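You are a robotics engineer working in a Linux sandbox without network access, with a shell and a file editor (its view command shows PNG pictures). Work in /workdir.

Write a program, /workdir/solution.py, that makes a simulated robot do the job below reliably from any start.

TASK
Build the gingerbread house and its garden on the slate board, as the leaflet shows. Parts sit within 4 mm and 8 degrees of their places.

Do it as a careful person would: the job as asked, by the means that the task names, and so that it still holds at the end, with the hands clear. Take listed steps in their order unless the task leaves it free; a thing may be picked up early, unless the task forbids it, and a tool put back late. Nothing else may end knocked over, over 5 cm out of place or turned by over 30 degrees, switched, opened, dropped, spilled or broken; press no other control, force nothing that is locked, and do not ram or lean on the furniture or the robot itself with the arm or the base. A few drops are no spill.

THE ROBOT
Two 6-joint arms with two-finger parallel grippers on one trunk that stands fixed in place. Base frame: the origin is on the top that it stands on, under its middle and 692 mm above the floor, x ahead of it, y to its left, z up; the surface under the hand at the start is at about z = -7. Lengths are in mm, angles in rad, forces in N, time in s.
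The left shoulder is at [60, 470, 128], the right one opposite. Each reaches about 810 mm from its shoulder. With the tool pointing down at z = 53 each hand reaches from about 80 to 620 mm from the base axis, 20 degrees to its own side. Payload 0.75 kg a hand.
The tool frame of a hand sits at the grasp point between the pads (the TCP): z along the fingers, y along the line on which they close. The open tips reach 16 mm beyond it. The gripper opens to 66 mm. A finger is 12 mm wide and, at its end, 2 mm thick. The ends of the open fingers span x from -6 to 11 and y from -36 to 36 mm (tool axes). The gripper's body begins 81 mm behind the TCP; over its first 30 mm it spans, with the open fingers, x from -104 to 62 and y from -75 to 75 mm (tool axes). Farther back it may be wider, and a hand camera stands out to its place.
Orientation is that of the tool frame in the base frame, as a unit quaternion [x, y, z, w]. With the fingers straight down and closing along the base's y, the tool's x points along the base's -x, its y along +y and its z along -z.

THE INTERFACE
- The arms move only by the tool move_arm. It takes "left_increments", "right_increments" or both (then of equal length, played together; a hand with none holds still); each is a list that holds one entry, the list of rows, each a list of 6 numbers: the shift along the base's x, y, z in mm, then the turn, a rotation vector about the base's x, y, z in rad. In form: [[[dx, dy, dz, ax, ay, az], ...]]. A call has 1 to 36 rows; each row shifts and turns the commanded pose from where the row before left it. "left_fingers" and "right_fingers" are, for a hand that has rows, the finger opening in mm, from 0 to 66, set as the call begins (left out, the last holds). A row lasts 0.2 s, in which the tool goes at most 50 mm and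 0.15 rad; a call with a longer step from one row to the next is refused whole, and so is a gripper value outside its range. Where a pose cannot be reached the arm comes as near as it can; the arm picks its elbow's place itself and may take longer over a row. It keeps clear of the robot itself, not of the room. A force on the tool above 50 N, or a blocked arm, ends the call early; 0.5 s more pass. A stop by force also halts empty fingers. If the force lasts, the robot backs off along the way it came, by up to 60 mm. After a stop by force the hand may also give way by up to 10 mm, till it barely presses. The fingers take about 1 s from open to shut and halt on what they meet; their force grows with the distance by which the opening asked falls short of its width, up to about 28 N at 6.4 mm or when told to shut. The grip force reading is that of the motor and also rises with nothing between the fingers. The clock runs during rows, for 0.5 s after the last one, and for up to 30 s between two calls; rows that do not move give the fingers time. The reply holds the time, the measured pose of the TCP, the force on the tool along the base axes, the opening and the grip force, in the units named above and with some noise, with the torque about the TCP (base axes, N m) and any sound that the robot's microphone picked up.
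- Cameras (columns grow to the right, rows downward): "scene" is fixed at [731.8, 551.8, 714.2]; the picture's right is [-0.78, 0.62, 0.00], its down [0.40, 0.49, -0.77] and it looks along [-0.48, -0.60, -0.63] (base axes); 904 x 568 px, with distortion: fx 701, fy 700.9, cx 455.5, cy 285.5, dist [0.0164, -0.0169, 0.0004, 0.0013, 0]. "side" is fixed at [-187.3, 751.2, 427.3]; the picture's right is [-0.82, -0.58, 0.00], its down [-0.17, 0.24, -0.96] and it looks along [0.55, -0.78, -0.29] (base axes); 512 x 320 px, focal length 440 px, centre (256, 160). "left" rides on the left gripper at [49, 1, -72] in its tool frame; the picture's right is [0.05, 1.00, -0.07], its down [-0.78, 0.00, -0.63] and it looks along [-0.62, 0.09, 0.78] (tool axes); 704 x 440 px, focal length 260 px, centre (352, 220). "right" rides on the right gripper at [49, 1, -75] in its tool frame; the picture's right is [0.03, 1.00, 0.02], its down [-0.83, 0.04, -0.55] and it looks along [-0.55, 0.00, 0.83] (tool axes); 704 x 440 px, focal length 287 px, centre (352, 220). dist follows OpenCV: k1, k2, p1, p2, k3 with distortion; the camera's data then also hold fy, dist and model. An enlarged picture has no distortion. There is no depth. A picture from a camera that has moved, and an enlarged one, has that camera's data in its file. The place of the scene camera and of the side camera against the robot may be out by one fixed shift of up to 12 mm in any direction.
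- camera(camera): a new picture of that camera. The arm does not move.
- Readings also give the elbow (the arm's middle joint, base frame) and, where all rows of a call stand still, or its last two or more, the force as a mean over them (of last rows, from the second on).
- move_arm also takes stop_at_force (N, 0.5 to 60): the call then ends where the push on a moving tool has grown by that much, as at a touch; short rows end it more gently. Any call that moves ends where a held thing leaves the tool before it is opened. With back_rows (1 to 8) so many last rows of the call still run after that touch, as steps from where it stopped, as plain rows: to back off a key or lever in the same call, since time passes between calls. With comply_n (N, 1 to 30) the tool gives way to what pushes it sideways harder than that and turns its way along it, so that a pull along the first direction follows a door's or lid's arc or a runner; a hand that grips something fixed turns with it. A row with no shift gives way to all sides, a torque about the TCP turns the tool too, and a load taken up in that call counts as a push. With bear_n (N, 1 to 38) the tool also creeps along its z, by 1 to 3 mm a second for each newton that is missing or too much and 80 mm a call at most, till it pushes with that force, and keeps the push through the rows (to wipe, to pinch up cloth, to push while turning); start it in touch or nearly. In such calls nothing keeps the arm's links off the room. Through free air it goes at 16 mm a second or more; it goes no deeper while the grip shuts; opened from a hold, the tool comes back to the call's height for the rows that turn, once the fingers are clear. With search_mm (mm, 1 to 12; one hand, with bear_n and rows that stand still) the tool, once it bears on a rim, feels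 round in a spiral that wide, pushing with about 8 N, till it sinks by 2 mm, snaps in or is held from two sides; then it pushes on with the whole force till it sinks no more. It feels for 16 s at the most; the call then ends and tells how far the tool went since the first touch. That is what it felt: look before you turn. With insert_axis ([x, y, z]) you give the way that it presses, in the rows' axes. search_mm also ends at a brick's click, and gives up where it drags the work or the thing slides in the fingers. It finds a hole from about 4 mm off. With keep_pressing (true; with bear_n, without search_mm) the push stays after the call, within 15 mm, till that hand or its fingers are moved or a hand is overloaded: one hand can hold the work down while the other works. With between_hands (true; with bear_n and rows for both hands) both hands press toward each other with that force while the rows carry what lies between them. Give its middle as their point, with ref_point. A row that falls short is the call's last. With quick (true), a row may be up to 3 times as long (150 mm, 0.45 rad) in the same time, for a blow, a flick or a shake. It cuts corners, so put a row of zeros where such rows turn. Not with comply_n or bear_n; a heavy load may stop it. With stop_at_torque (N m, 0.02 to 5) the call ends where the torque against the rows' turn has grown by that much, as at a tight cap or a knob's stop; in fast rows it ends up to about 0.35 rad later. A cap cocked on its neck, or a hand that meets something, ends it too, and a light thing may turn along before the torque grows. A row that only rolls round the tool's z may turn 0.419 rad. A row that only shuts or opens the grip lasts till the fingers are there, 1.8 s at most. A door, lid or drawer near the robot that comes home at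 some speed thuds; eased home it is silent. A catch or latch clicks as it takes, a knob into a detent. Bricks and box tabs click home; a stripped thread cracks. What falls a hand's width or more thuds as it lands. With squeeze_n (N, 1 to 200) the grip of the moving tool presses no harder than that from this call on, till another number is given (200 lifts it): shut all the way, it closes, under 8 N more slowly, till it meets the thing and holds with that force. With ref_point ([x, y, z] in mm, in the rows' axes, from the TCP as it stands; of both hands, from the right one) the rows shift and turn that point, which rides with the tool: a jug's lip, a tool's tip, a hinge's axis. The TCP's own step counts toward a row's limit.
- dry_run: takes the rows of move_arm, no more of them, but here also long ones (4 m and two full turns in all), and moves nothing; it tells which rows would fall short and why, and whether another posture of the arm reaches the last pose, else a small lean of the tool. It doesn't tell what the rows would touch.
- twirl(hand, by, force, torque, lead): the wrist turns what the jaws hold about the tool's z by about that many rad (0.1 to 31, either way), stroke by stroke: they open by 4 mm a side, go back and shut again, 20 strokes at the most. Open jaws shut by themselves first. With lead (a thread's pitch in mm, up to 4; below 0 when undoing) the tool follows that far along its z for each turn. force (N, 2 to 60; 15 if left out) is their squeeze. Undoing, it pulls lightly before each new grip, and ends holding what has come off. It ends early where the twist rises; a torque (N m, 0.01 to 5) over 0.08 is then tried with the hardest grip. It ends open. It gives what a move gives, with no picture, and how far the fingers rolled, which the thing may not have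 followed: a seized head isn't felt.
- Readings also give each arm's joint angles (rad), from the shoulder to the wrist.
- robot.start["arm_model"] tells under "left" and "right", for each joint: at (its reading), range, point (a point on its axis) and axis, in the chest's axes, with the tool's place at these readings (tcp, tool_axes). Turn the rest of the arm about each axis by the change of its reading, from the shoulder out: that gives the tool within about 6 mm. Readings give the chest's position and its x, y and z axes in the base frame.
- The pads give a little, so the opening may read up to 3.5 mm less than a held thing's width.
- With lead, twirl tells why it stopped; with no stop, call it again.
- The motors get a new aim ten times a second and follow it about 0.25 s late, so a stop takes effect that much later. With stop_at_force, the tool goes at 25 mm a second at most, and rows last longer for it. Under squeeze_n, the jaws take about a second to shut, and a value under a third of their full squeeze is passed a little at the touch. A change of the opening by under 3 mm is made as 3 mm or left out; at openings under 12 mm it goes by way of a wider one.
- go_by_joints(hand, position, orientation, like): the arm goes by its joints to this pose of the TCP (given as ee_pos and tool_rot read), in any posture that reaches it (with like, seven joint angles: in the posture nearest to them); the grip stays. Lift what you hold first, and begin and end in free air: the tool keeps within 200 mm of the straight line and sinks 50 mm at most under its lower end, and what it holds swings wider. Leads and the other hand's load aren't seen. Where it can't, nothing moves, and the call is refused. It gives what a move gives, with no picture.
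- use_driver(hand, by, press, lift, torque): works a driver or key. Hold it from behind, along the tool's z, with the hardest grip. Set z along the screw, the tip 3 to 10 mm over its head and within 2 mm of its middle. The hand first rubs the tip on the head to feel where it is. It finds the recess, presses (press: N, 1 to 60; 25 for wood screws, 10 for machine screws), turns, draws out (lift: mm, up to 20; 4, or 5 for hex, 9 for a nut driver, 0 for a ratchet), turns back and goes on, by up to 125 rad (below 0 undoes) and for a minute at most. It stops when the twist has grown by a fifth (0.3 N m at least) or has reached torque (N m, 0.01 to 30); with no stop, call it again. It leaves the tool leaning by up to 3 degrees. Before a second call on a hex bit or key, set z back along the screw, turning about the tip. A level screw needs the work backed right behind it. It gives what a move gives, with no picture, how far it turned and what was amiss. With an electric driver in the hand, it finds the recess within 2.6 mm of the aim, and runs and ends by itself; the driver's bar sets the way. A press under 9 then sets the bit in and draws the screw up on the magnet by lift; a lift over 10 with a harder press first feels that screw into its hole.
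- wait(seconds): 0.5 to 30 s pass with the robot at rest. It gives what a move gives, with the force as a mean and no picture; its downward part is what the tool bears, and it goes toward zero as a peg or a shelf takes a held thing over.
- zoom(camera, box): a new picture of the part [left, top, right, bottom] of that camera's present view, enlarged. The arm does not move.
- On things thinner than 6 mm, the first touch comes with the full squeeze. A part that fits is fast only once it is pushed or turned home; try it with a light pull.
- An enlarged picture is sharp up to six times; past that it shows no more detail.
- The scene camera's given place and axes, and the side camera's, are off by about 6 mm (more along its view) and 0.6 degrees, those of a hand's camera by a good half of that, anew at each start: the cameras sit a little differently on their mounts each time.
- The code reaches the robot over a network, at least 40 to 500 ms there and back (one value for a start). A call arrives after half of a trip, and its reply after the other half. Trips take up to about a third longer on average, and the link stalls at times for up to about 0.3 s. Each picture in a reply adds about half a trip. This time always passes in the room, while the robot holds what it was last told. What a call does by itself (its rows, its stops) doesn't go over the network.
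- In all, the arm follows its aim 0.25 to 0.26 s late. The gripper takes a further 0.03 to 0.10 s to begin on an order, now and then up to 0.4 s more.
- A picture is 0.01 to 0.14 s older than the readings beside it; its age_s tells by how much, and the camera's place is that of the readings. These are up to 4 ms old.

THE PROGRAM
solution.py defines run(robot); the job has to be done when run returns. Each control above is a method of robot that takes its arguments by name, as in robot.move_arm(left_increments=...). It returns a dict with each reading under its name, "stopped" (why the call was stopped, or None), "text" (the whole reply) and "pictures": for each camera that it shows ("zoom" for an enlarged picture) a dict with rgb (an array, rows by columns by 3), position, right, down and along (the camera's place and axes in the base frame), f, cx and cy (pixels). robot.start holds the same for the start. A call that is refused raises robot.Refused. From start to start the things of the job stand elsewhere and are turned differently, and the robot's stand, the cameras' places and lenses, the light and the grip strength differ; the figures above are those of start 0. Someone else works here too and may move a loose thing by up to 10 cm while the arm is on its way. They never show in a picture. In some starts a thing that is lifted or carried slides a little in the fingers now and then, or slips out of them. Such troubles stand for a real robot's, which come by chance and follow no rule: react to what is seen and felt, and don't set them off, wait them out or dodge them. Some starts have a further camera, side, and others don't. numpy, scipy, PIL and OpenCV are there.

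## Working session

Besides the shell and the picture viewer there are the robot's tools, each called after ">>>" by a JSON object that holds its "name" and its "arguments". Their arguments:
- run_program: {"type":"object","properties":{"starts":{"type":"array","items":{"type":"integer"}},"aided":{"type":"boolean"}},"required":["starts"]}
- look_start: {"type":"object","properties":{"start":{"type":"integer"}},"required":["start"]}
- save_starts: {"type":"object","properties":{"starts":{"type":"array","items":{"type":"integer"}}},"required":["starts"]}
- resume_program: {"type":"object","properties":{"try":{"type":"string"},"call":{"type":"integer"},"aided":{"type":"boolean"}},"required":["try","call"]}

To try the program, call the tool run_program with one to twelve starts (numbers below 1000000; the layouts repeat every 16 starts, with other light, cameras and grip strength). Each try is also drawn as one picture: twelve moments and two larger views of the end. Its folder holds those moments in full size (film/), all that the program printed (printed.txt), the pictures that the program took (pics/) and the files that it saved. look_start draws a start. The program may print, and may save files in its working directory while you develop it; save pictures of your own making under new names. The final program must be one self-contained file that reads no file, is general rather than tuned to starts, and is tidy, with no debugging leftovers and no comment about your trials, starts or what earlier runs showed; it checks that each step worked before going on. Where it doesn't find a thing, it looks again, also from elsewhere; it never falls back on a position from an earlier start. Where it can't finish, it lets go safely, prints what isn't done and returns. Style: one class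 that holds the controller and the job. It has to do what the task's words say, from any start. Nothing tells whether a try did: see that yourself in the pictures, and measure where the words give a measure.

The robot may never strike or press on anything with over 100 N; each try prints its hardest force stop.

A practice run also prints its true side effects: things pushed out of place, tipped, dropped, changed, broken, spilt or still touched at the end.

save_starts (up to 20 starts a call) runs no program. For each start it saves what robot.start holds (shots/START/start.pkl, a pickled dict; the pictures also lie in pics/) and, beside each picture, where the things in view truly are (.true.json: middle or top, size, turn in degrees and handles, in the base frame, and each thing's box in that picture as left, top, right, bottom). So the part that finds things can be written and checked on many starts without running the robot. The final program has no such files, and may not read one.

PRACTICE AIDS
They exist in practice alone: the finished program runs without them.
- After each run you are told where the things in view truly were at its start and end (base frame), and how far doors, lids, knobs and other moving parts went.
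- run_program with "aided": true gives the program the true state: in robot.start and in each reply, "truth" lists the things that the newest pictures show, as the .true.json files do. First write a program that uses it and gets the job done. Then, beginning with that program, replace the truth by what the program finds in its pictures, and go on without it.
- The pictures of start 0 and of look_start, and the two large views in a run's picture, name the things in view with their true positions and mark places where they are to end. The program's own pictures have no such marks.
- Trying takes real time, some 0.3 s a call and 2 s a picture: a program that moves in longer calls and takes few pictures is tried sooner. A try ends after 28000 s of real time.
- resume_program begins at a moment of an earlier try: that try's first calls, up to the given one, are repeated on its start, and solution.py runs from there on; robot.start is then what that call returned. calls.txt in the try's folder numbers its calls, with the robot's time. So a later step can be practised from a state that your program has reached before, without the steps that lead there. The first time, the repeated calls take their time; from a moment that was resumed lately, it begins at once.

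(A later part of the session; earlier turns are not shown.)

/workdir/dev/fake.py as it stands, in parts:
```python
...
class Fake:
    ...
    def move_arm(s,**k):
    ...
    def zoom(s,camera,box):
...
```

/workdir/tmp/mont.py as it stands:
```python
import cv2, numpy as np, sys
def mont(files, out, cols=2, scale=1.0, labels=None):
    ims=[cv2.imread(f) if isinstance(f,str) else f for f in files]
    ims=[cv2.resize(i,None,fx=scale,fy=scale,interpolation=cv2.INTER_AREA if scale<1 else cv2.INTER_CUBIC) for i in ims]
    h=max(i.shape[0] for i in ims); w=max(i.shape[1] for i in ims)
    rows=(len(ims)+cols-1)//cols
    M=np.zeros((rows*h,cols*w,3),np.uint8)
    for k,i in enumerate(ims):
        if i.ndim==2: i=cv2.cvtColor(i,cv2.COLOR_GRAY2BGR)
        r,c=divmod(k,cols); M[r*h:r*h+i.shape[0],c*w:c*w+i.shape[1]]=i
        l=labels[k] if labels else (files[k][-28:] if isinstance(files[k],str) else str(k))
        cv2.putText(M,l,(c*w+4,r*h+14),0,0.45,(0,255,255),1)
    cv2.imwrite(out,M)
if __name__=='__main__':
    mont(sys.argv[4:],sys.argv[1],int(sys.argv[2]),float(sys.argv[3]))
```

>>> {"name": "run_program", "arguments": {"starts": [143,144,145,146,147,157]}}

```text
start 143: the program ran to its end; ended at 727 s after 722 calls; force stops 0; side effects: none; picture: runs/023_start143/film.png
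truly, at the start (base frame, mm): slate board middle [318.0, 66.0, 0.0], turned -6.0 degrees; gingerbread side wall middle [403.0, 369.0, 46.0], turned 106.0 degrees; gingerbread side wall middle [445.0, 381.0, 46.0], turned 106.0 degrees; gingerbread gable middle [488.0, 393.0, 74.0], turned 106.0 degrees; gingerbread gable middle [530.0, 405.0, 74.0], turned 106.0 degrees; gingerbread lower tree half middle [379.0, -215.0, 48.0], turned -84.0 degrees; gingerbread lower tree half middle [339.0, -220.0, 48.0], turned -84.0 degrees; gingerbread upper tree half middle [298.0, -224.0, 48.0], turned -84.0 degrees; gingerbread upper tree half middle [257.0, -229.0, 48.0], turned -84.0 degrees; gingerbread fence middle [135.0, -243.0, 25.0], turned 96.0 degrees; gingerbread fence middle [176.0, -238.0, 25.0], turned 96.0 degrees; gingerbread toadstool middle [217.0, -233.0, 29.0], turned 97.0 degrees; gingerbread roof panel middle [318.0, 345.0, 50.0], turned 106.0 degrees; gingerbread roof panel middle [361.0, 357.0, 50.0], turned 106.0 degrees; candy stick middle [250.0, -454.0, -3.0], turned 31.0 degrees; hob cream bottle middle [567.0, -3.0, 116.0], turned -160.0 degrees
truly, at the end (base frame, mm): slate board middle [318.0, 66.0, 0.0], turned -6.0 degrees; gingerbread side wall middle [372.0, 103.0, 42.0], turned -96.0 degrees; gingerbread side wall middle [274.0, 113.0, 42.0], turned 84.0 degrees; gingerbread gable middle [328.0, 161.0, 70.0], turned 174.0 degrees; gingerbread gable middle [318.0, 54.0, 70.0], turned 174.0 degrees; gingerbread lower tree half middle [202.0, 25.0, 44.0], turned 174.0 degrees; gingerbread lower tree half middle [425.0, 2.0, 44.0], turned 174.0 degrees; gingerbread upper tree half middle [201.0, 25.0, 44.0], turned -96.0 degrees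; gingerbread upper tree half middle [425.0, 2.0, 44.0], turned 85.0 degrees; gingerbread fence middle [376.0, -50.0, 21.0], turned 174.0 degrees; gingerbread fence middle [238.0, -36.0, 21.0], turned 174.0 degrees; gingerbread toadstool middle [270.0, 8.0, 25.0], turned 174.0 degrees; gingerbread roof panel middle [288.0, 111.0, 109.0], turned 84.0 degrees; gingerbread roof panel middle [358.0, 104.0, 109.0], turned 84.0 degrees; candy stick middle [323.0, 107.0, 146.0], turned -96.0 degrees; stick rest middle [224.0, -368.0, 5.0], turned 92.0 degrees
All parts are in their places.

start 144: the program ran to its end; ended at 761 s after 764 calls; force stops 0; side effects: none; picture: runs/023_start144/film.png
truly, at the start (base frame, mm): slate board middle [302.0, -55.0, 2.0], turned -90.0 degrees; gingerbread side wall middle [154.0, 290.0, 45.0], turned 91.0 degrees; gingerbread side wall middle [278.0, 291.0, 45.0], turned -89.0 degrees; gingerbread gable middle [237.0, 291.0, 71.0], turned 91.0 degrees; gingerbread gable middle [361.0, 292.0, 71.0], turned 91.0 degrees; gingerbread lower tree half middle [415.0, -312.0, 47.0], turned 96.0 degrees; gingerbread lower tree half middle [454.0, -309.0, 47.0], turned -84.0 degrees; gingerbread upper tree half middle [339.0, -320.0, 47.0], turned 96.0 degrees; gingerbread upper tree half middle [377.0, -316.0, 47.0], turned -84.0 degrees; gingerbread fence middle [223.0, -331.0, 26.0], turned 96.0 degrees; gingerbread fence middle [262.0, -327.0, 26.0], turned 96.0 degrees; gingerbread toadstool middle [300.0, -324.0, 29.0], turned 96.0 degrees; gingerbread roof panel middle [195.0, 290.0, 49.0], turned 91.0 degrees; gingerbread roof panel middle [319.0, 292.0, 49.0], turned -89.0 degrees; candy stick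 middle [177.0, -188.0, 8.0], turned -159.0 degrees; coconut milk tin middle [478.0, 174.0, 43.0], turned -137.0 degrees
truly, at the end (base frame, mm): slate board middle [302.0, -55.0, 2.0], turned -90.0 degrees; gingerbread side wall middle [340.0, -9.0, 41.0], turned 0.0 degrees; gingerbread side wall middle [340.0, -101.0, 41.0], turned 0.0 degrees; gingerbread gable middle [390.0, -56.0, 68.0], turned -90.0 degrees; gingerbread gable middle [290.0, -55.0, 68.0], turned 90.0 degrees; gingerbread lower tree half middle [253.0, 51.0, 43.0], turned 90.0 degrees; gingerbread lower tree half middle [251.0, -160.0, 43.0], turned 89.0 degrees; gingerbread upper tree half middle [253.0, 51.0, 43.0], turned 180.0 degrees; gingerbread upper tree half middle [251.0, -161.0, 43.0], turned 179.0 degrees; gingerbread fence middle [199.0, 12.0, 22.0], turned -90.0 degrees; gingerbread fence middle [198.0, -119.0, 22.0], turned 89.0 degrees; gingerbread toadstool middle [243.0, -13.0, 25.0], turned 90.0 degrees; gingerbread roof panel middle [340.0, -23.0, 104.0], turned 0.0 degrees; gingerbread roof panel middle [340.0, -89.0, 104.0], turned 0.0 degrees; candy stick middle [341.0, -56.0, 139.0], turned 180.0 degrees; wide biscuit rack middle [256.0, 291.0, 6.0], turned -89.0 degrees
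All parts are in their places.

start 145: the program ran to its end; ended at 1034 s after 755 calls; force stops 0; side effects: none; picture: runs/023_start145/film.png
truly, at the start (base frame, mm): slate board middle [323.0, 74.0, 3.0], turned -96.0 degrees; gingerbread side wall middle [269.0, 426.0, 49.0], turned 109.0 degrees; gingerbread side wall middle [312.0, 440.0, 49.0], turned 109.0 degrees; gingerbread gable middle [439.0, 483.0, 78.0], turned 109.0 degrees; gingerbread gable middle [482.0, 497.0, 78.0], turned 109.0 degrees; gingerbread lower tree half middle [304.0, -214.0, 51.0], turned 94.0 degrees; gingerbread lower tree half middle [387.0, -208.0, 51.0], turned -86.0 degrees; gingerbread upper tree half middle [346.0, -211.0, 51.0], turned -86.0 degrees; gingerbread upper tree half middle [429.0, -205.0, 51.0], turned 94.0 degrees; gingerbread fence middle [179.0, -223.0, 28.0], turned 94.0 degrees; gingerbread fence middle [221.0, -220.0, 28.0], turned 94.0 degrees; gingerbread toadstool middle [262.0, -217.0, 32.0], turned 94.0 degrees; gingerbread roof panel middle [354.0, 454.0, 53.0], turned 109.0 degrees; gingerbread roof panel middle [397.0, 468.0, 53.0], turned 109.0 degrees; candy stick middle [358.0, -346.0, -1.0], turned 20.0 degrees; narrow biscuit rack middle [304.0, -214.0, 7.0], turned -86.0 degrees
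truly, at the end (base frame, mm): slate board middle [323.0, 77.0, 3.0], turned -96.0 degrees; gingerbread side wall middle [359.0, 23.0, 45.0], turned -6.0 degrees; gingerbread side wall middle [371.0, 123.0, 45.0], turned 174.0 degrees; gingerbread gable middle [311.0, 79.0, 74.0], turned 84.0 degrees; gingerbread gable middle [418.0, 67.0, 74.0], turned -96.0 degrees; gingerbread lower tree half middle [283.0, 197.0, 47.0], turned 84.0 degrees; gingerbread lower tree half middle [257.0, -30.0, 47.0], turned -96.0 degrees; gingerbread upper tree half middle [257.0, -30.0, 47.0], turned -6.0 degrees; gingerbread upper tree half middle [283.0, 197.0, 47.0], turned 174.0 degrees; gingerbread fence middle [220.0, 161.0, 24.0], turned -96.0 degrees; gingerbread fence middle [204.0, 20.0, 24.0], turned 84.0 degrees; gingerbread toadstool middle [264.0, 129.0, 28.0], turned -96.0 degrees; gingerbread roof panel middle [369.0, 108.0, 113.0], turned 174.0 degrees; gingerbread roof panel middle [361.0, 37.0, 113.0], turned 174.0 degrees; candy stick middle [364.0, 73.0, 151.0], turned -6.0 degrees; stick rest middle [340.0, -295.0, 5.0], turned -84.0 degrees
All parts are in their places.

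start 146: the program ran to its end; ended at 979 s after 724 calls; force stops 0; side effects: none; picture: runs/023_start146/film.png
truly, at the start (base frame, mm): slate board middle [335.0, -97.0, 2.0], turned 159.0 degrees; gingerbread side wall middle [262.0, -391.0, 46.0], turned 92.0 degrees; gingerbread side wall middle [304.0, -389.0, 46.0], turned 91.0 degrees; gingerbread gable middle [346.0, -388.0, 73.0], turned 92.0 degrees; gingerbread gable middle [430.0, -385.0, 73.0], turned 92.0 degrees; gingerbread lower tree half middle [423.0, 180.0, 48.0], turned 103.0 degrees; gingerbread lower tree half middle [538.0, 205.0, 48.0], turned -77.0 degrees; gingerbread upper tree half middle [461.0, 188.0, 48.0], turned 103.0 degrees; gingerbread upper tree half middle [500.0, 197.0, 48.0], turned -77.0 degrees; gingerbread fence middle [308.0, 154.0, 26.0], turned 103.0 degrees; gingerbread fence middle [346.0, 163.0, 26.0], turned 103.0 degrees; gingerbread toadstool middle [385.0, 171.0, 30.0], turned 103.0 degrees; gingerbread roof panel middle [472.0, -384.0, 50.0], turned 92.0 degrees; gingerbread roof panel middle [388.0, -387.0, 50.0], turned 92.0 degrees; candy stick middle [64.0, -285.0, -1.0], turned 176.0 degrees; narrow biscuit rack middle [423.0, 180.0, 7.0], turned -77.0 degrees
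truly, at the end (base frame, mm): slate board middle [336.0, -96.0, 2.0], turned 159.0 degrees; gingerbread side wall middle [365.0, -150.0, 42.0], turned -111.0 degrees; gingerbread side wall middle [278.0, -115.0, 42.0], turned -111.0 degrees; gingerbread gable middle [340.0, -85.0, 69.0], turned 158.0 degrees; gingerbread gable middle [303.0, -180.0, 69.0], turned 158.0 degrees; gingerbread lower tree half middle [254.0, -9.0, 44.0], turned 159.0 degrees; gingerbread lower tree half middle [455.0, -88.0, 44.0], turned -21.0 degrees; gingerbread upper tree half middle [254.0, -9.0, 44.0], turned 69.0 degrees; gingerbread upper tree half middle [454.0, -89.0, 44.0], turned -111.0 degrees; gingerbread fence middle [437.0, -23.0, 22.0], turned -21.0 degrees; gingerbread fence middle [313.0, 27.0, 22.0], turned 159.0 degrees; gingerbread toadstool middle [396.0, -55.0, 26.0], turned 158.0 degrees; gingerbread roof panel middle [352.0, -145.0, 106.0], turned -112.0 degrees; gingerbread roof panel middle [290.0, -120.0, 106.0], turned 68.0 degrees; candy stick middle [322.0, -132.0, 142.0], turned 68.0 degrees; wide biscuit rack middle [366.0, -387.0, 7.0], turned -88.0 degrees
All parts are in their places.

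start 147: the program ran to its end; ended at 827 s after 792 calls; force stops 0; side effects: none; picture: runs/023_start147/film.png
truly, at the start (base frame, mm): slate board middle [232.0, -8.0, 9.0], turned 91.0 degrees; gingerbread side wall middle [158.0, 234.0, 53.0], turned 117.0 degrees; gingerbread side wall middle [196.0, 253.0, 53.0], turned 117.0 degrees; gingerbread gable middle [308.0, 311.0, 80.0], turned 117.0 degrees; gingerbread gable middle [346.0, 330.0, 80.0], turned 117.0 degrees; gingerbread lower tree half middle [333.0, -259.0, 55.0], turned 96.0 degrees; gingerbread lower tree half middle [450.0, -246.0, 55.0], turned 96.0 degrees; gingerbread upper tree half middle [411.0, -250.0, 55.0], turned 96.0 degrees; gingerbread upper tree half middle [372.0, -255.0, 55.0], turned 96.0 degrees; gingerbread fence middle [216.0, -272.0, 33.0], turned 96.0 degrees; gingerbread fence middle [255.0, -268.0, 33.0], turned 96.0 degrees; gingerbread toadstool middle [294.0, -263.0, 36.0], turned 96.0 degrees; gingerbread roof panel middle [233.0, 272.0, 57.0], turned 117.0 degrees; gingerbread roof panel middle [271.0, 292.0, 57.0], turned 117.0 degrees; candy stick middle [278.0, -420.0, 6.0], turned 8.0 degrees; gherkins jar middle [482.0, 69.0, 66.0], turned -136.0 degrees
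truly, at the end (base frame, mm): slate board middle [233.0, -8.0, 9.0], turned 91.0 degrees; gingerbread side wall middle [192.0, 38.0, 49.0], turned 2.0 degrees; gingerbread side wall middle [195.0, -56.0, 49.0], turned 2.0 degrees; gingerbread gable middle [143.0, -10.0, 76.0], turned 92.0 degrees; gingerbread gable middle [244.0, -8.0, 76.0], turned -88.0 degrees; gingerbread lower tree half middle [281.0, 101.0, 51.0], turned 91.0 degrees; gingerbread lower tree half middle [286.0, -114.0, 51.0], turned 92.0 degrees; gingerbread upper tree half middle [280.0, 100.0, 51.0], turned 1.0 degrees; gingerbread upper tree half middle [287.0, -114.0, 51.0], turned 2.0 degrees; gingerbread fence middle [337.0, 62.0, 29.0], turned -89.0 degrees; gingerbread fence middle [340.0, -71.0, 29.0], turned -89.0 degrees; gingerbread toadstool middle [294.0, -47.0, 33.0], turned 92.0 degrees; gingerbread roof panel middle [193.0, 25.0, 113.0], turned 1.0 degrees; gingerbread roof panel middle [195.0, -42.0, 113.0], turned -179.0 degrees; candy stick middle [192.0, -9.0, 149.0], turned -179.0 degrees; wide biscuit rack middle [252.0, 282.0, 13.0], turned -63.0 degrees
Trouble: an arm was stopped: stopped in row 5 (right hand): the held thing left the tool; the commanded pose is now the measured one
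Trouble: no candy stick can be got at
All parts are in their places.

start 157: the program ran to its end; ended at 857 s after 760 calls; force stops 0; side effects: none; picture: runs/023_start157/film.png
truly, at the start (base frame, mm): slate board middle [221.0, 68.0, 1.0], turned -173.0 degrees; gingerbread side wall middle [281.0, 387.0, 46.0], turned 80.0 degrees; gingerbread side wall middle [366.0, 371.0, 46.0], turned -100.0 degrees; gingerbread gable middle [451.0, 356.0, 74.0], turned 80.0 degrees; gingerbread gable middle [493.0, 348.0, 74.0], turned 80.0 degrees; gingerbread lower tree half middle [556.0, -201.0, 48.0], turned -79.0 degrees; gingerbread lower tree half middle [516.0, -209.0, 48.0], turned 101.0 degrees; gingerbread upper tree half middle [477.0, -216.0, 48.0], turned 101.0 degrees; gingerbread upper tree half middle [437.0, -224.0, 48.0], turned -79.0 degrees; gingerbread fence middle [318.0, -247.0, 26.0], turned 101.0 degrees; gingerbread fence middle [358.0, -239.0, 26.0], turned 101.0 degrees; gingerbread toadstool middle [398.0, -232.0, 29.0], turned 101.0 degrees; gingerbread roof panel middle [323.0, 379.0, 50.0], turned -100.0 degrees; gingerbread roof panel middle [408.0, 363.0, 50.0], turned 80.0 degrees; candy stick middle [231.0, -104.0, -2.0], turned -145.0 degrees; narrow biscuit rack middle [437.0, -224.0, 6.0], turned -79.0 degrees
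truly, at the end (base frame, mm): slate board middle [222.0, 67.0, 1.0], turned -173.0 degrees; gingerbread side wall middle [179.0, 21.0, 42.0], turned 97.0 degrees; gingerbread side wall middle [274.0, 33.0, 42.0], turned -83.0 degrees; gingerbread gable middle [220.0, 79.0, 70.0], turned -173.0 degrees; gingerbread gable middle [233.0, -25.0, 70.0], turned -173.0 degrees; gingerbread lower tree half middle [325.0, 134.0, 44.0], turned -173.0 degrees; gingerbread lower tree half middle [106.0, 106.0, 44.0], turned 7.0 degrees; gingerbread upper tree half middle [326.0, 134.0, 44.0], turned 96.0 degrees; gingerbread upper tree half middle [106.0, 106.0, 44.0], turned -84.0 degrees; gingerbread fence middle [277.0, 183.0, 22.0], turned -173.0 degrees; gingerbread fence middle [141.0, 167.0, 22.0], turned -173.0 degrees; gingerbread toadstool middle [256.0, 134.0, 25.0], turned -173.0 degrees; gingerbread roof panel middle [193.0, 22.0, 108.0], turned 97.0 degrees; gingerbread roof panel middle [261.0, 32.0, 108.0], turned 97.0 degrees; candy stick middle [227.0, 28.0, 145.0], turned -83.0 degrees; stick rest middle [328.0, -382.0, 3.0], turned -126.0 degrees
All parts are in their places.
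```

```bash
cd /workdir; cp solution.py dev/sol_023.py; ls runs/023_start147 | head -20; cat runs/023_start147/printed.txt; head -5 runs/023_start147/calls.txt; tail -130 runs/023_start147/calls.txt | awk '{printf "%s:%s:%s ", $1,$2,substr($NF,1,1)}'
```

```text
calls.txt
film
film.png
pics
printed.txt
solution.py
Trouble: an arm was stopped: stopped in row 5 (right hand): the held thing left the tool; the commanded pose is now the measured one
Trouble: no candy stick can be got at
All parts are in their places.
1 2.6 s move_arm
2 2.8 s zoom
3 2.9 s zoom
4 6.6 s move_arm
5 6.7 s zoom
663:684.9:m 664:689.4:m 665:691.0:m 666:691.0:z 667:691.2:z 668:691.3:z 669:691.5:z 670:692.5:m 671:693.5:m 672:694.3:m 673:694.4:z 674:694.5:z 675:694.7:z 676:694.8:z 677:695.8:m 678:696.6:m 679:697.4:m 680:697.5:z 681:697.7:z 682:697.8:z 683:698.0:z 684:699.2:m 685:700.2:m 686:702.0:m 687:702.1:z 688:702.2:z 689:702.3:z 690:702.5:z 691:707.2:m 692:708.6:m 693:708.7:z 694:710.0:m 695:714.6:m 696:714.8:z 697:715.8:m 698:717.2:m 699:718.0:m 700:718.8:m 701:719.6:m 702:720.4:m 703:722.0:m 704:722.8:m 705:723.6:m 706:726.1:m 707:727.3:m 708:730.2:m 709:733.0:m 710:734.5:m 711:734.5:z 712:734.7:z 713:738.6:m 714:738.6:z 715:738.8:z 716:741.0:m 717:741.1:z 718:741.3:z 719:744.3:m 720:744.4:z 721:744.5:z 722:746.8:m 723:746.9:z 724:747.0:z 725:749.4:m 726:749.5:z 727:749.6:z 728:752.8:m 729:752.9:z 730:753.0:z 731:755.9:m 732:756.0:z 733:756.1:z 734:757.9:m 735:758.0:z 736:758.2:z 737:758.3:z 738:770.7:m 739:770.8:z 740:772.1:m 741:778.5:m 742:778.6:z 743:779.6:m 744:781.1:m 745:781.9:m 746:782.7:m 747:783.5:m 748:784.3:m 749:785.9:m 750:786.7:m 751:787.5:m 752:789.1:m 753:794.3:m 754:798.2:m 755:798.2:z 756:798.4:z 757:798.5:z 758:798.6:z 759:799.6:m 760:800.6:m 761:801.6:m 762:801.7:z 763:801.9:z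 764:802.0:z 765:802.1:z 766:803.1:m 767:803.9:m 768:804.7:m 769:804.8:z 770:804.9:z 771:805.0:z 772:805.2:z 773:806.3:m 774:807.3:m 775:808.9:m 776:809.0:z 777:809.2:z 778:809.3:z 779:809.4:z 780:811.7:m 781:811.7:z 782:811.9:z 783:812.0:z 784:812.1:z 785:816.3:m 786:817.9:m 787:818.0:z 788:818.1:z 789:818.3:z 790:818.4:z 791:822.8:m 792:827.1:m 
```

View /workdir/runs/023_start147/film.png

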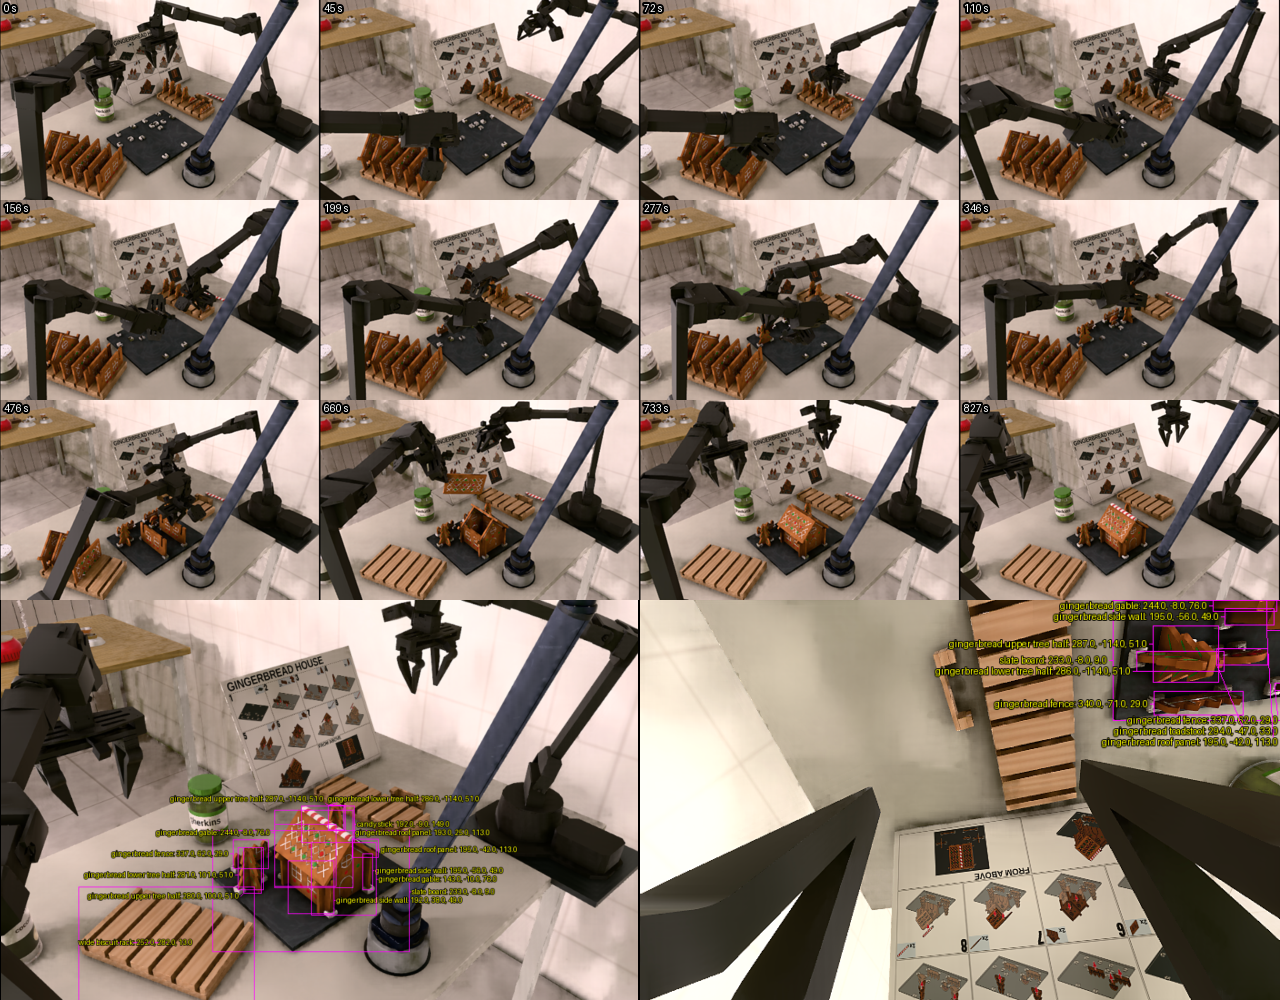

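```bash
cd /workdir && cat > solution.py <<'EOF'
def run(robot):
    s=robot.start; print(s['right_finger_gap'],s['right_grip_force'],s['right_ee_pos'])
    robot.zoom(camera='right',box=[150,100,560,400])
    for i in range(6):
        r=robot.move_arm(right_increments=[[[0,0,5,0,0,0]]*2]); print(r['right_finger_gap'],r['right_grip_force'],r['right_ee_pos'],r['stopped'])
        z=robot.zoom(camera='right',box=[150,100,560,400]); print([(t.get('middle'),t.get('turn')) for t in z['truth'] if 'candy' in str(t)])
EOF
```

```text
(no output)
```

>>> {"name": "resume_program", "arguments": {"try": "023_start147", "call": 705, "aided": true}}

```text
start 147: the program ran to its end; ended at 731 s after 13 calls; force stops 0; side effects: ginger stick is still touched; picture: runs/024_start147/film.png
truly, at the start (base frame, mm): slate board middle [232.0, -8.0, 9.0], turned 91.0 degrees; gingerbread side wall middle [158.0, 234.0, 53.0], turned 117.0 degrees; gingerbread side wall middle [196.0, 253.0, 53.0], turned 117.0 degrees; gingerbread gable middle [308.0, 311.0, 80.0], turned 117.0 degrees; gingerbread gable middle [346.0, 330.0, 80.0], turned 117.0 degrees; gingerbread lower tree half middle [333.0, -259.0, 55.0], turned 96.0 degrees; gingerbread lower tree half middle [450.0, -246.0, 55.0], turned 96.0 degrees; gingerbread upper tree half middle [411.0, -250.0, 55.0], turned 96.0 degrees; gingerbread upper tree half middle [372.0, -255.0, 55.0], turned 96.0 degrees; gingerbread fence middle [216.0, -272.0, 33.0], turned 96.0 degrees; gingerbread fence middle [255.0, -268.0, 33.0], turned 96.0 degrees; gingerbread toadstool middle [294.0, -263.0, 36.0], turned 96.0 degrees; gingerbread roof panel middle [233.0, 272.0, 57.0], turned 117.0 degrees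; gingerbread roof panel middle [271.0, 292.0, 57.0], turned 117.0 degrees; candy stick middle [278.0, -420.0, 6.0], turned 8.0 degrees; gherkins jar middle [482.0, 69.0, 66.0], turned -136.0 degrees
truly, at the end (base frame, mm): slate board middle [233.0, -8.0, 9.0], turned 91.0 degrees; gingerbread side wall middle [192.0, 38.0, 49.0], turned 2.0 degrees; gingerbread side wall middle [195.0, -56.0, 49.0], turned 2.0 degrees; gingerbread gable middle [143.0, -10.0, 76.0], turned 92.0 degrees; gingerbread gable middle [244.0, -8.0, 76.0], turned -88.0 degrees; gingerbread lower tree half middle [281.0, 101.0, 51.0], turned 91.0 degrees; gingerbread lower tree half middle [286.0, -114.0, 51.0], turned 92.0 degrees; gingerbread upper tree half middle [280.0, 100.0, 51.0], turned 1.0 degrees; gingerbread upper tree half middle [287.0, -114.0, 51.0], turned 2.0 degrees; gingerbread fence middle [337.0, 62.0, 29.0], turned -89.0 degrees; gingerbread fence middle [340.0, -71.0, 29.0], turned -89.0 degrees; gingerbread toadstool middle [294.0, -47.0, 33.0], turned 92.0 degrees; gingerbread roof panel middle [193.0, 25.0, 113.0], turned 1.0 degrees; gingerbread roof panel middle [195.0, -42.0, 113.0], turned -179.0 degrees; candy stick middle [278.0, -419.0, 69.0], turned 9.0 degrees; stick rest middle [296.0, -346.0, 13.0], turned -81.0 degrees
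10.5 15.4 [281.6, -418.2, 24.0]
10.5 15.9 [281.7, -418.4, 34.2] None
[(None, None)]
11.4 12.7 [281.5, -418.4, 44.1] None
[(None, None)]
10.8 11.5 [282.6, -417.9, 53.7] None
[(None, None)]
10.8 11.9 [282.8, -417.9, 63.5] None
[(None, None)]
10.8 12.3 [282.5, -418.0, 73.9] None
[(None, None)]
10.8 12.0 [282.9, -417.9, 83.6] None
[(None, None)]
```

```bash
cd /workdir && cp dev/sol_023.py solution.py; ls runs/024_start147/pics | grep png | head -20; python3 tmp/mont.py tmp/m.png 3 0.6 $(ls runs/024_start147/pics/*zoom.png | head -6)
```

```text
756_zoom.png
758_zoom.png
760_zoom.png
762_zoom.png
764_zoom.png
766_zoom.png
768_zoom.png
```

View /workdir/tmp/m.png

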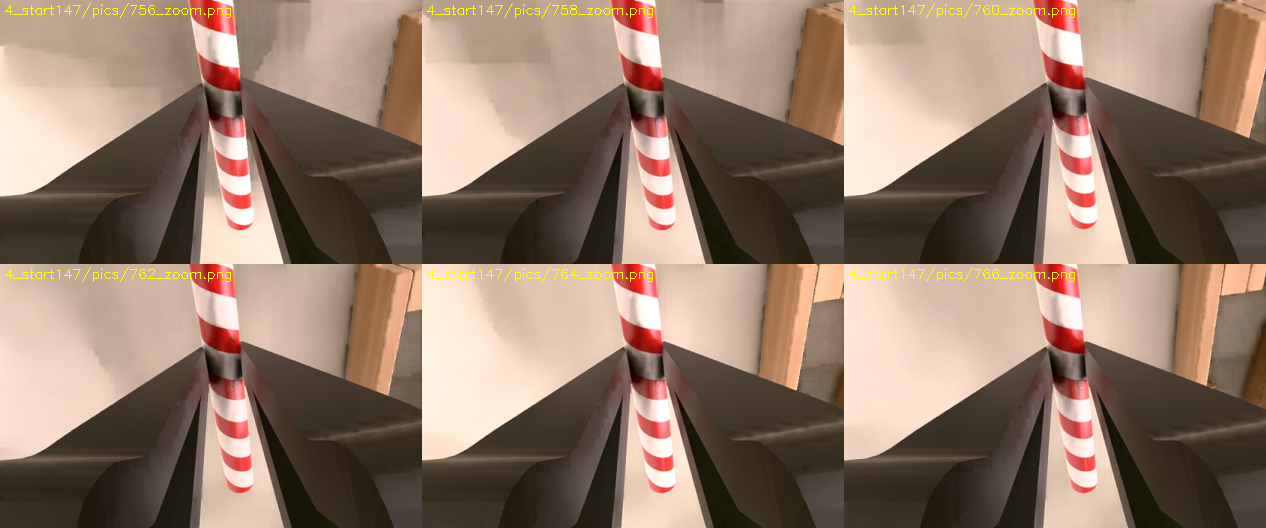

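```bash
cd /workdir && ls runs | head -40 | tr '\n' ' '; ls runs/001*/pics | head -20; ls runs/023_start144/film; ls runs/023_start144/pics/*zoom.png | sort -t/ -k4 -n | tail -8
```

```text
002_start1 003_start13 004_start0 005_start11 005_start6 006_start11 007_start11 008_start101 008_start96 009_start100 009_start101 009_start102 009_start103 009_start104 009_start105 009_start106 009_start107 009_start96 009_start97 009_start98 009_start99 010_start108 010_start109 010_start110 010_start111 011_start101 011_start111 012_start101 012_start111 013_start101 013_start111 014_start101 014_start111 015_start112 015_start115 015_start116 015_start119 016_start113 016_start116 016_start120 00_0s.png
01_46s.png
02_75s.png
03_109s.png
04_139s.png
05_195s.png
06_248s.png
07_342s.png
08_422s.png
09_576s.png
10_673s.png
11_761s.png
runs/023_start144/pics/804_zoom.png
runs/023_start144/pics/805_zoom.png
runs/023_start144/pics/806_zoom.png
runs/023_start144/pics/807_zoom.png
runs/023_start144/pics/810_zoom.png
runs/023_start144/pics/811_zoom.png
runs/023_start144/pics/812_zoom.png
runs/023_start144/pics/813_zoom.pngls: cannot access 'runs/001*/pics': No such file or directory
```

```bash
cd /workdir && ls tmp/*leaf* pics 2>/dev/null | head; python3 tmp/mont.py tmp/m.png 2 0.9 runs/023_start144/pics/{804,805,810,811}_zoom.png runs/023_start144/pics/014_zoom.png runs/023_start144/pics/015_zoom.png 2>&1 | tail -1; ls runs/023_start144/pics | head -40 | grep png | tr '\n' ' '
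```

```text
pics:

000_left.png 000_right.png 000_scene.png 000_side.png 002_zoom.png 003_zoom.png 006_zoom.png 007_zoom.png 009_zoom.png 010_zoom.png 013_zoom.png 014_zoom.png 016_zoom.png 017_zoom.png 019_zoom.png 020_zoom.png 023_zoom.png 024_zoom.png 026_zoom.png 027_zoom.png 
```

View /workdir/tmp/m.png

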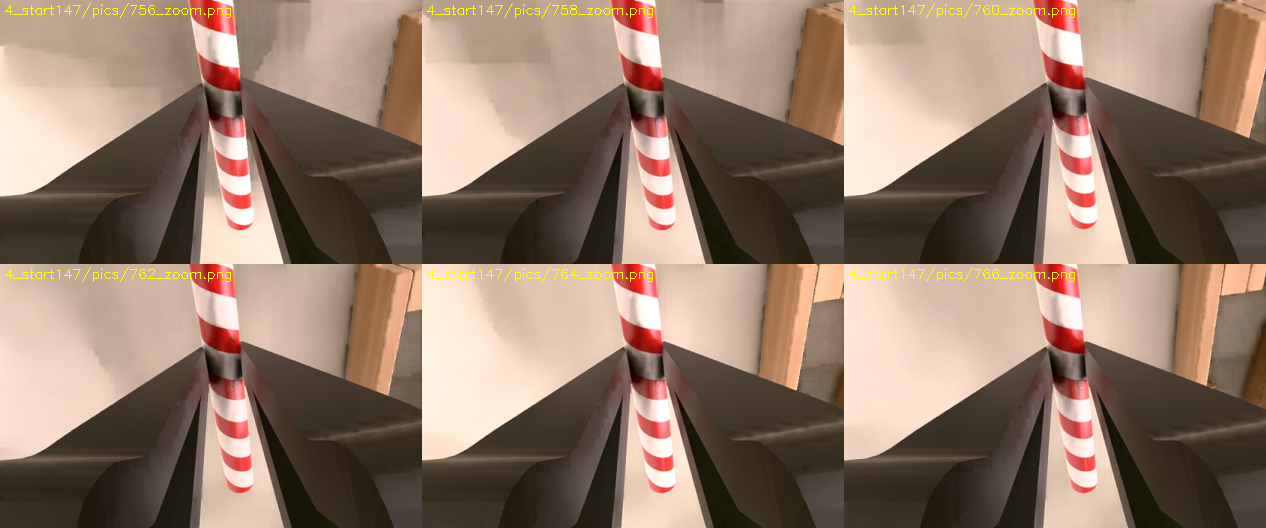

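```bash
cd /workdir && python3 tmp/mont.py tmp/m.png 2 0.9 runs/023_start144/pics/{804,805,810,811}_zoom.png runs/023_start144/pics/013_zoom.png runs/023_start144/pics/014_zoom.png; ls -la tmp/m.png; ls runs/002_start1/pics runs/004_start0/pics | grep png | tr '\n' ' ' | head -c 600
```

```text
-rw-r--r-- 1 agent agent 2556021 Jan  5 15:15 tmp/m.png
000_left.png 000_right.png 000_scene.png 000_side.png 000_left.png 000_right.png 000_scene.png 000_side.png 003_scene.png 004_zoom.png 005_zoom.png 006_zoom.png 007_zoom.png 010_left.png 012_left.png 015_left.png 017_left.png 020_left.png 022_left.png 024_left.png 027_left.png 029_left.png 032_left.png 033_zoom.png 035_left.png 038_left.png 040_left.png 042_left.png 044_left.png 047_left.png 049_left.png 051_left.png 053_left.png 056_left.png 058_left.png 060_left.png 062_left.png 065_left.png 067_left.png 069_left.png 071_left.png 074_left.png 076_left.png 078_left.png 080_left.png 083_left.p
```

View /workdir/tmp/m.png

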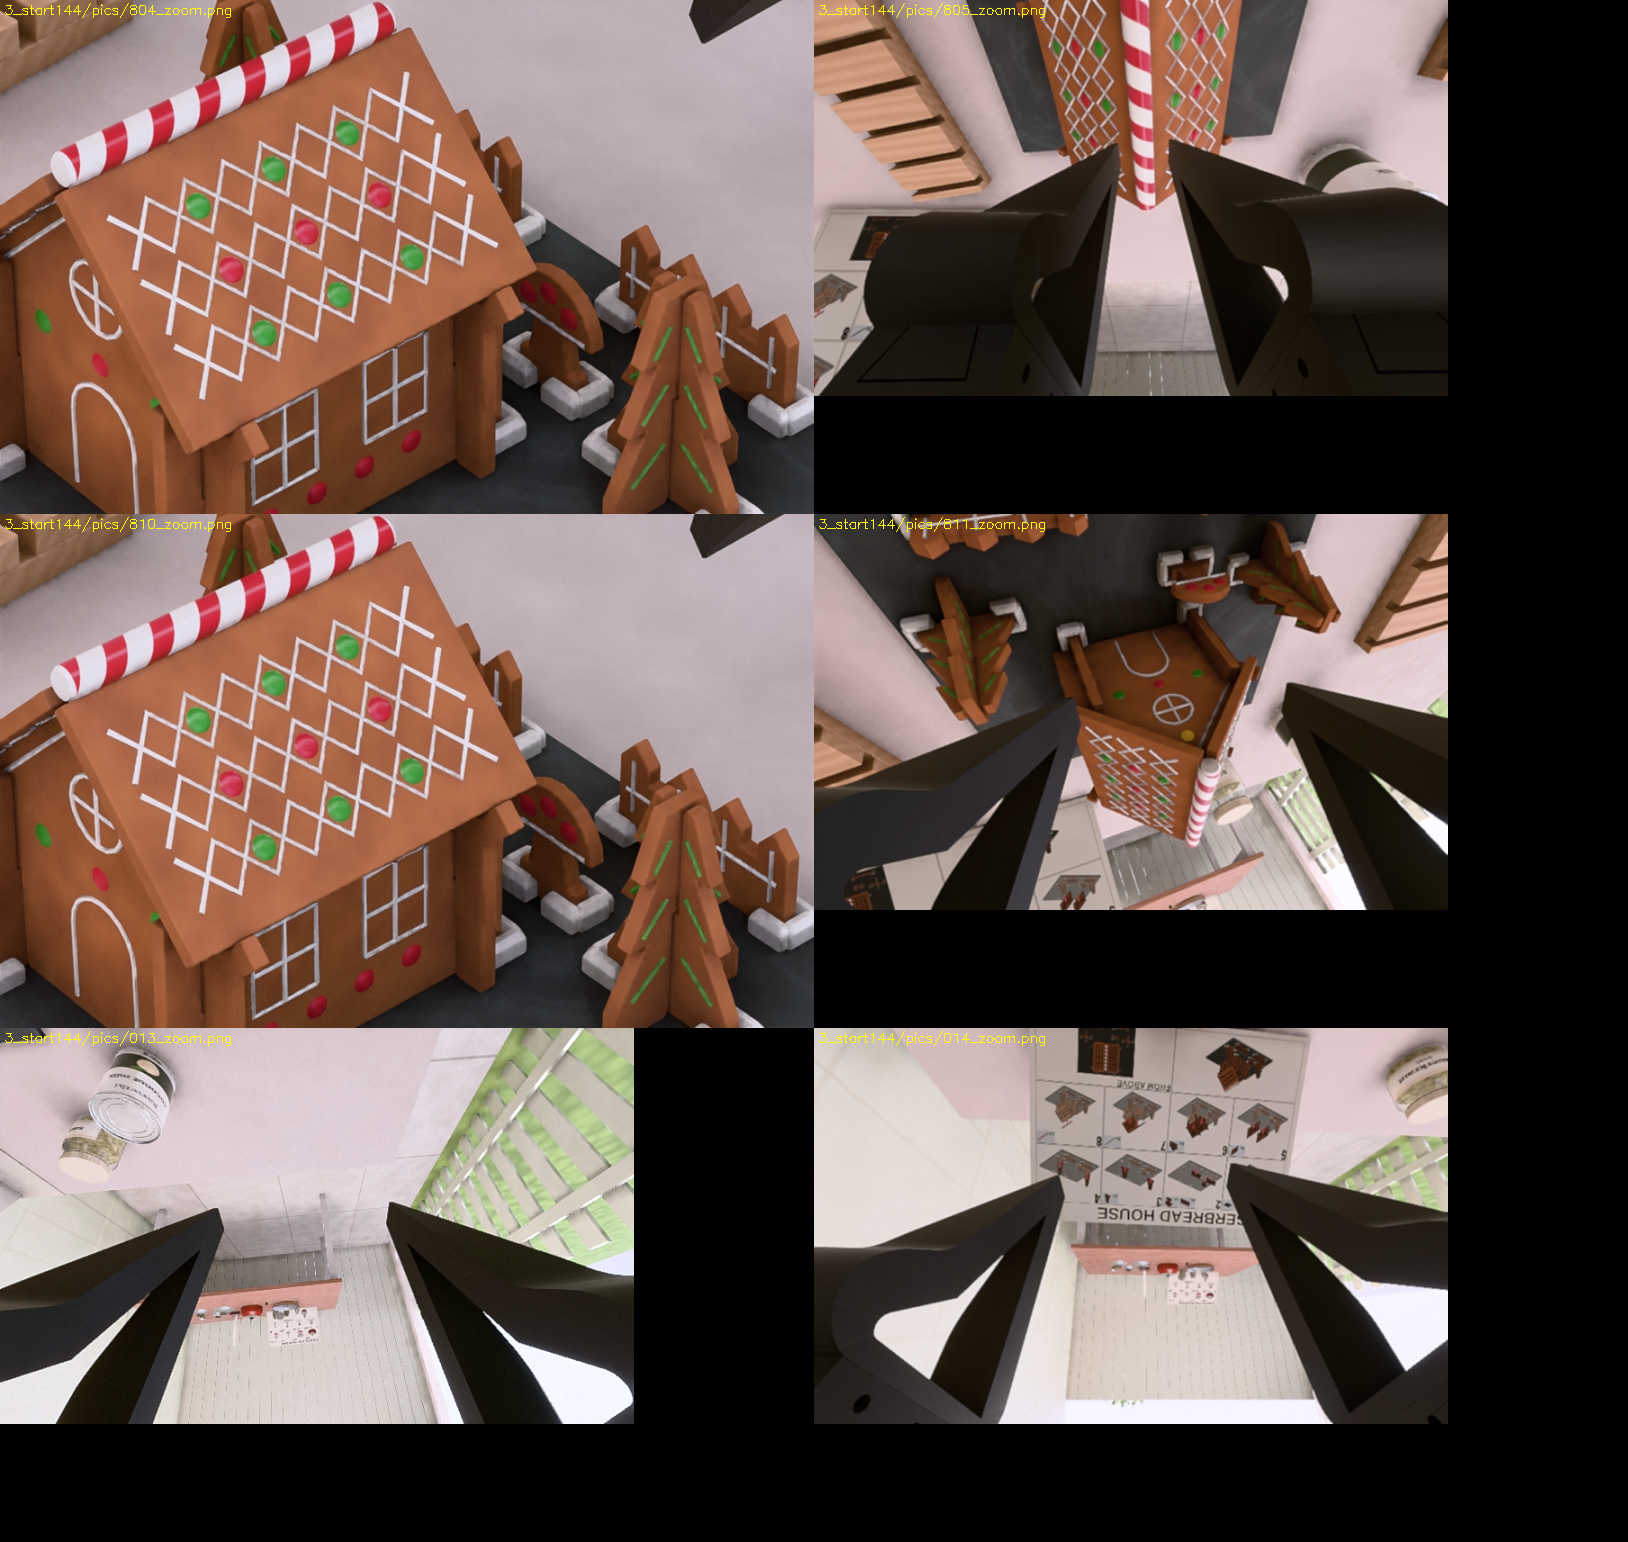

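```bash
cd /workdir && for r in runs/019* runs/020* runs/021*; do awk -v r=$(basename $r) '/PLAN/{p=$0; sub(/.*PLAN /,"",p); sub(/ -> .*room [0-9]/,"",p); sub(/ end.*/,"",p)} /JUMP.*\*/{j=$0; sub(/.*\*/,"",j); print r, $1, p, j}' $r/log.txt; done | tr -s ' '; grep -h PLAN runs/02[01]*/log.txt | sed 's/.*PLAN //; s/ -> .*room [0-9]//; s/ end.*//' | awk '{k=$1; for(i=2;i<=NF;i++) if($i ~ /^[lr]-?[0-9]/){g=$i; sub(/^[lr]-?/,"",g); sub(/\/.*/,"",g); c[k" "g]++}} END{for(x in c) print x, c[x]}' | sort | tr '\n' ';'
```

```text
020_start128 530 gable l0,112/30f [ -2.2 -0.8 -14.6 0.1 -0.9 0. ]
020_start133 483 gable l0,112/30f [20.1 0.8 0.1 -0.3 0.2 0.5]
021_start128 433 side wall l0,64/-20f [ 0.3 -0.3 -19.9 0.4 -0.1 0.3]
021_start139 544 gable l20,94/60 [ 3.4 0.3 -19.4 -0.4 -0.6 0.3]
021_start139 645 roof panel r-58,77/-50 [ -4.1 -0.9 -14.5 -0. 0.8 -0.3]
candy 0,10 6;candy 15,10 4;candy 15,9 1;candy 30,10 2;candy 30,9 2;fence 11,26 24;fence 11,27 6;gable 0,112 27;gable 20,94 1;gable 44,70 1;lower 10,66 28;lower 11,43 2;lower 9,66 6;roof 0,80 19;roof 30,80 2;roof 58,77 8;roof 64,44 3;roof 64,62 9;roof 65,44 4;roof 65,62 3;side 0,64 19;side 34,64 6;side 63,66 6;toadstool 0,35 5;toadstool 11,35 10;upper 0,79 13;upper 14,43 17;upper 16,12 2;awk: fatal: cannot open file `runs/019*/log.txt' for reading: No such file or directory
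```

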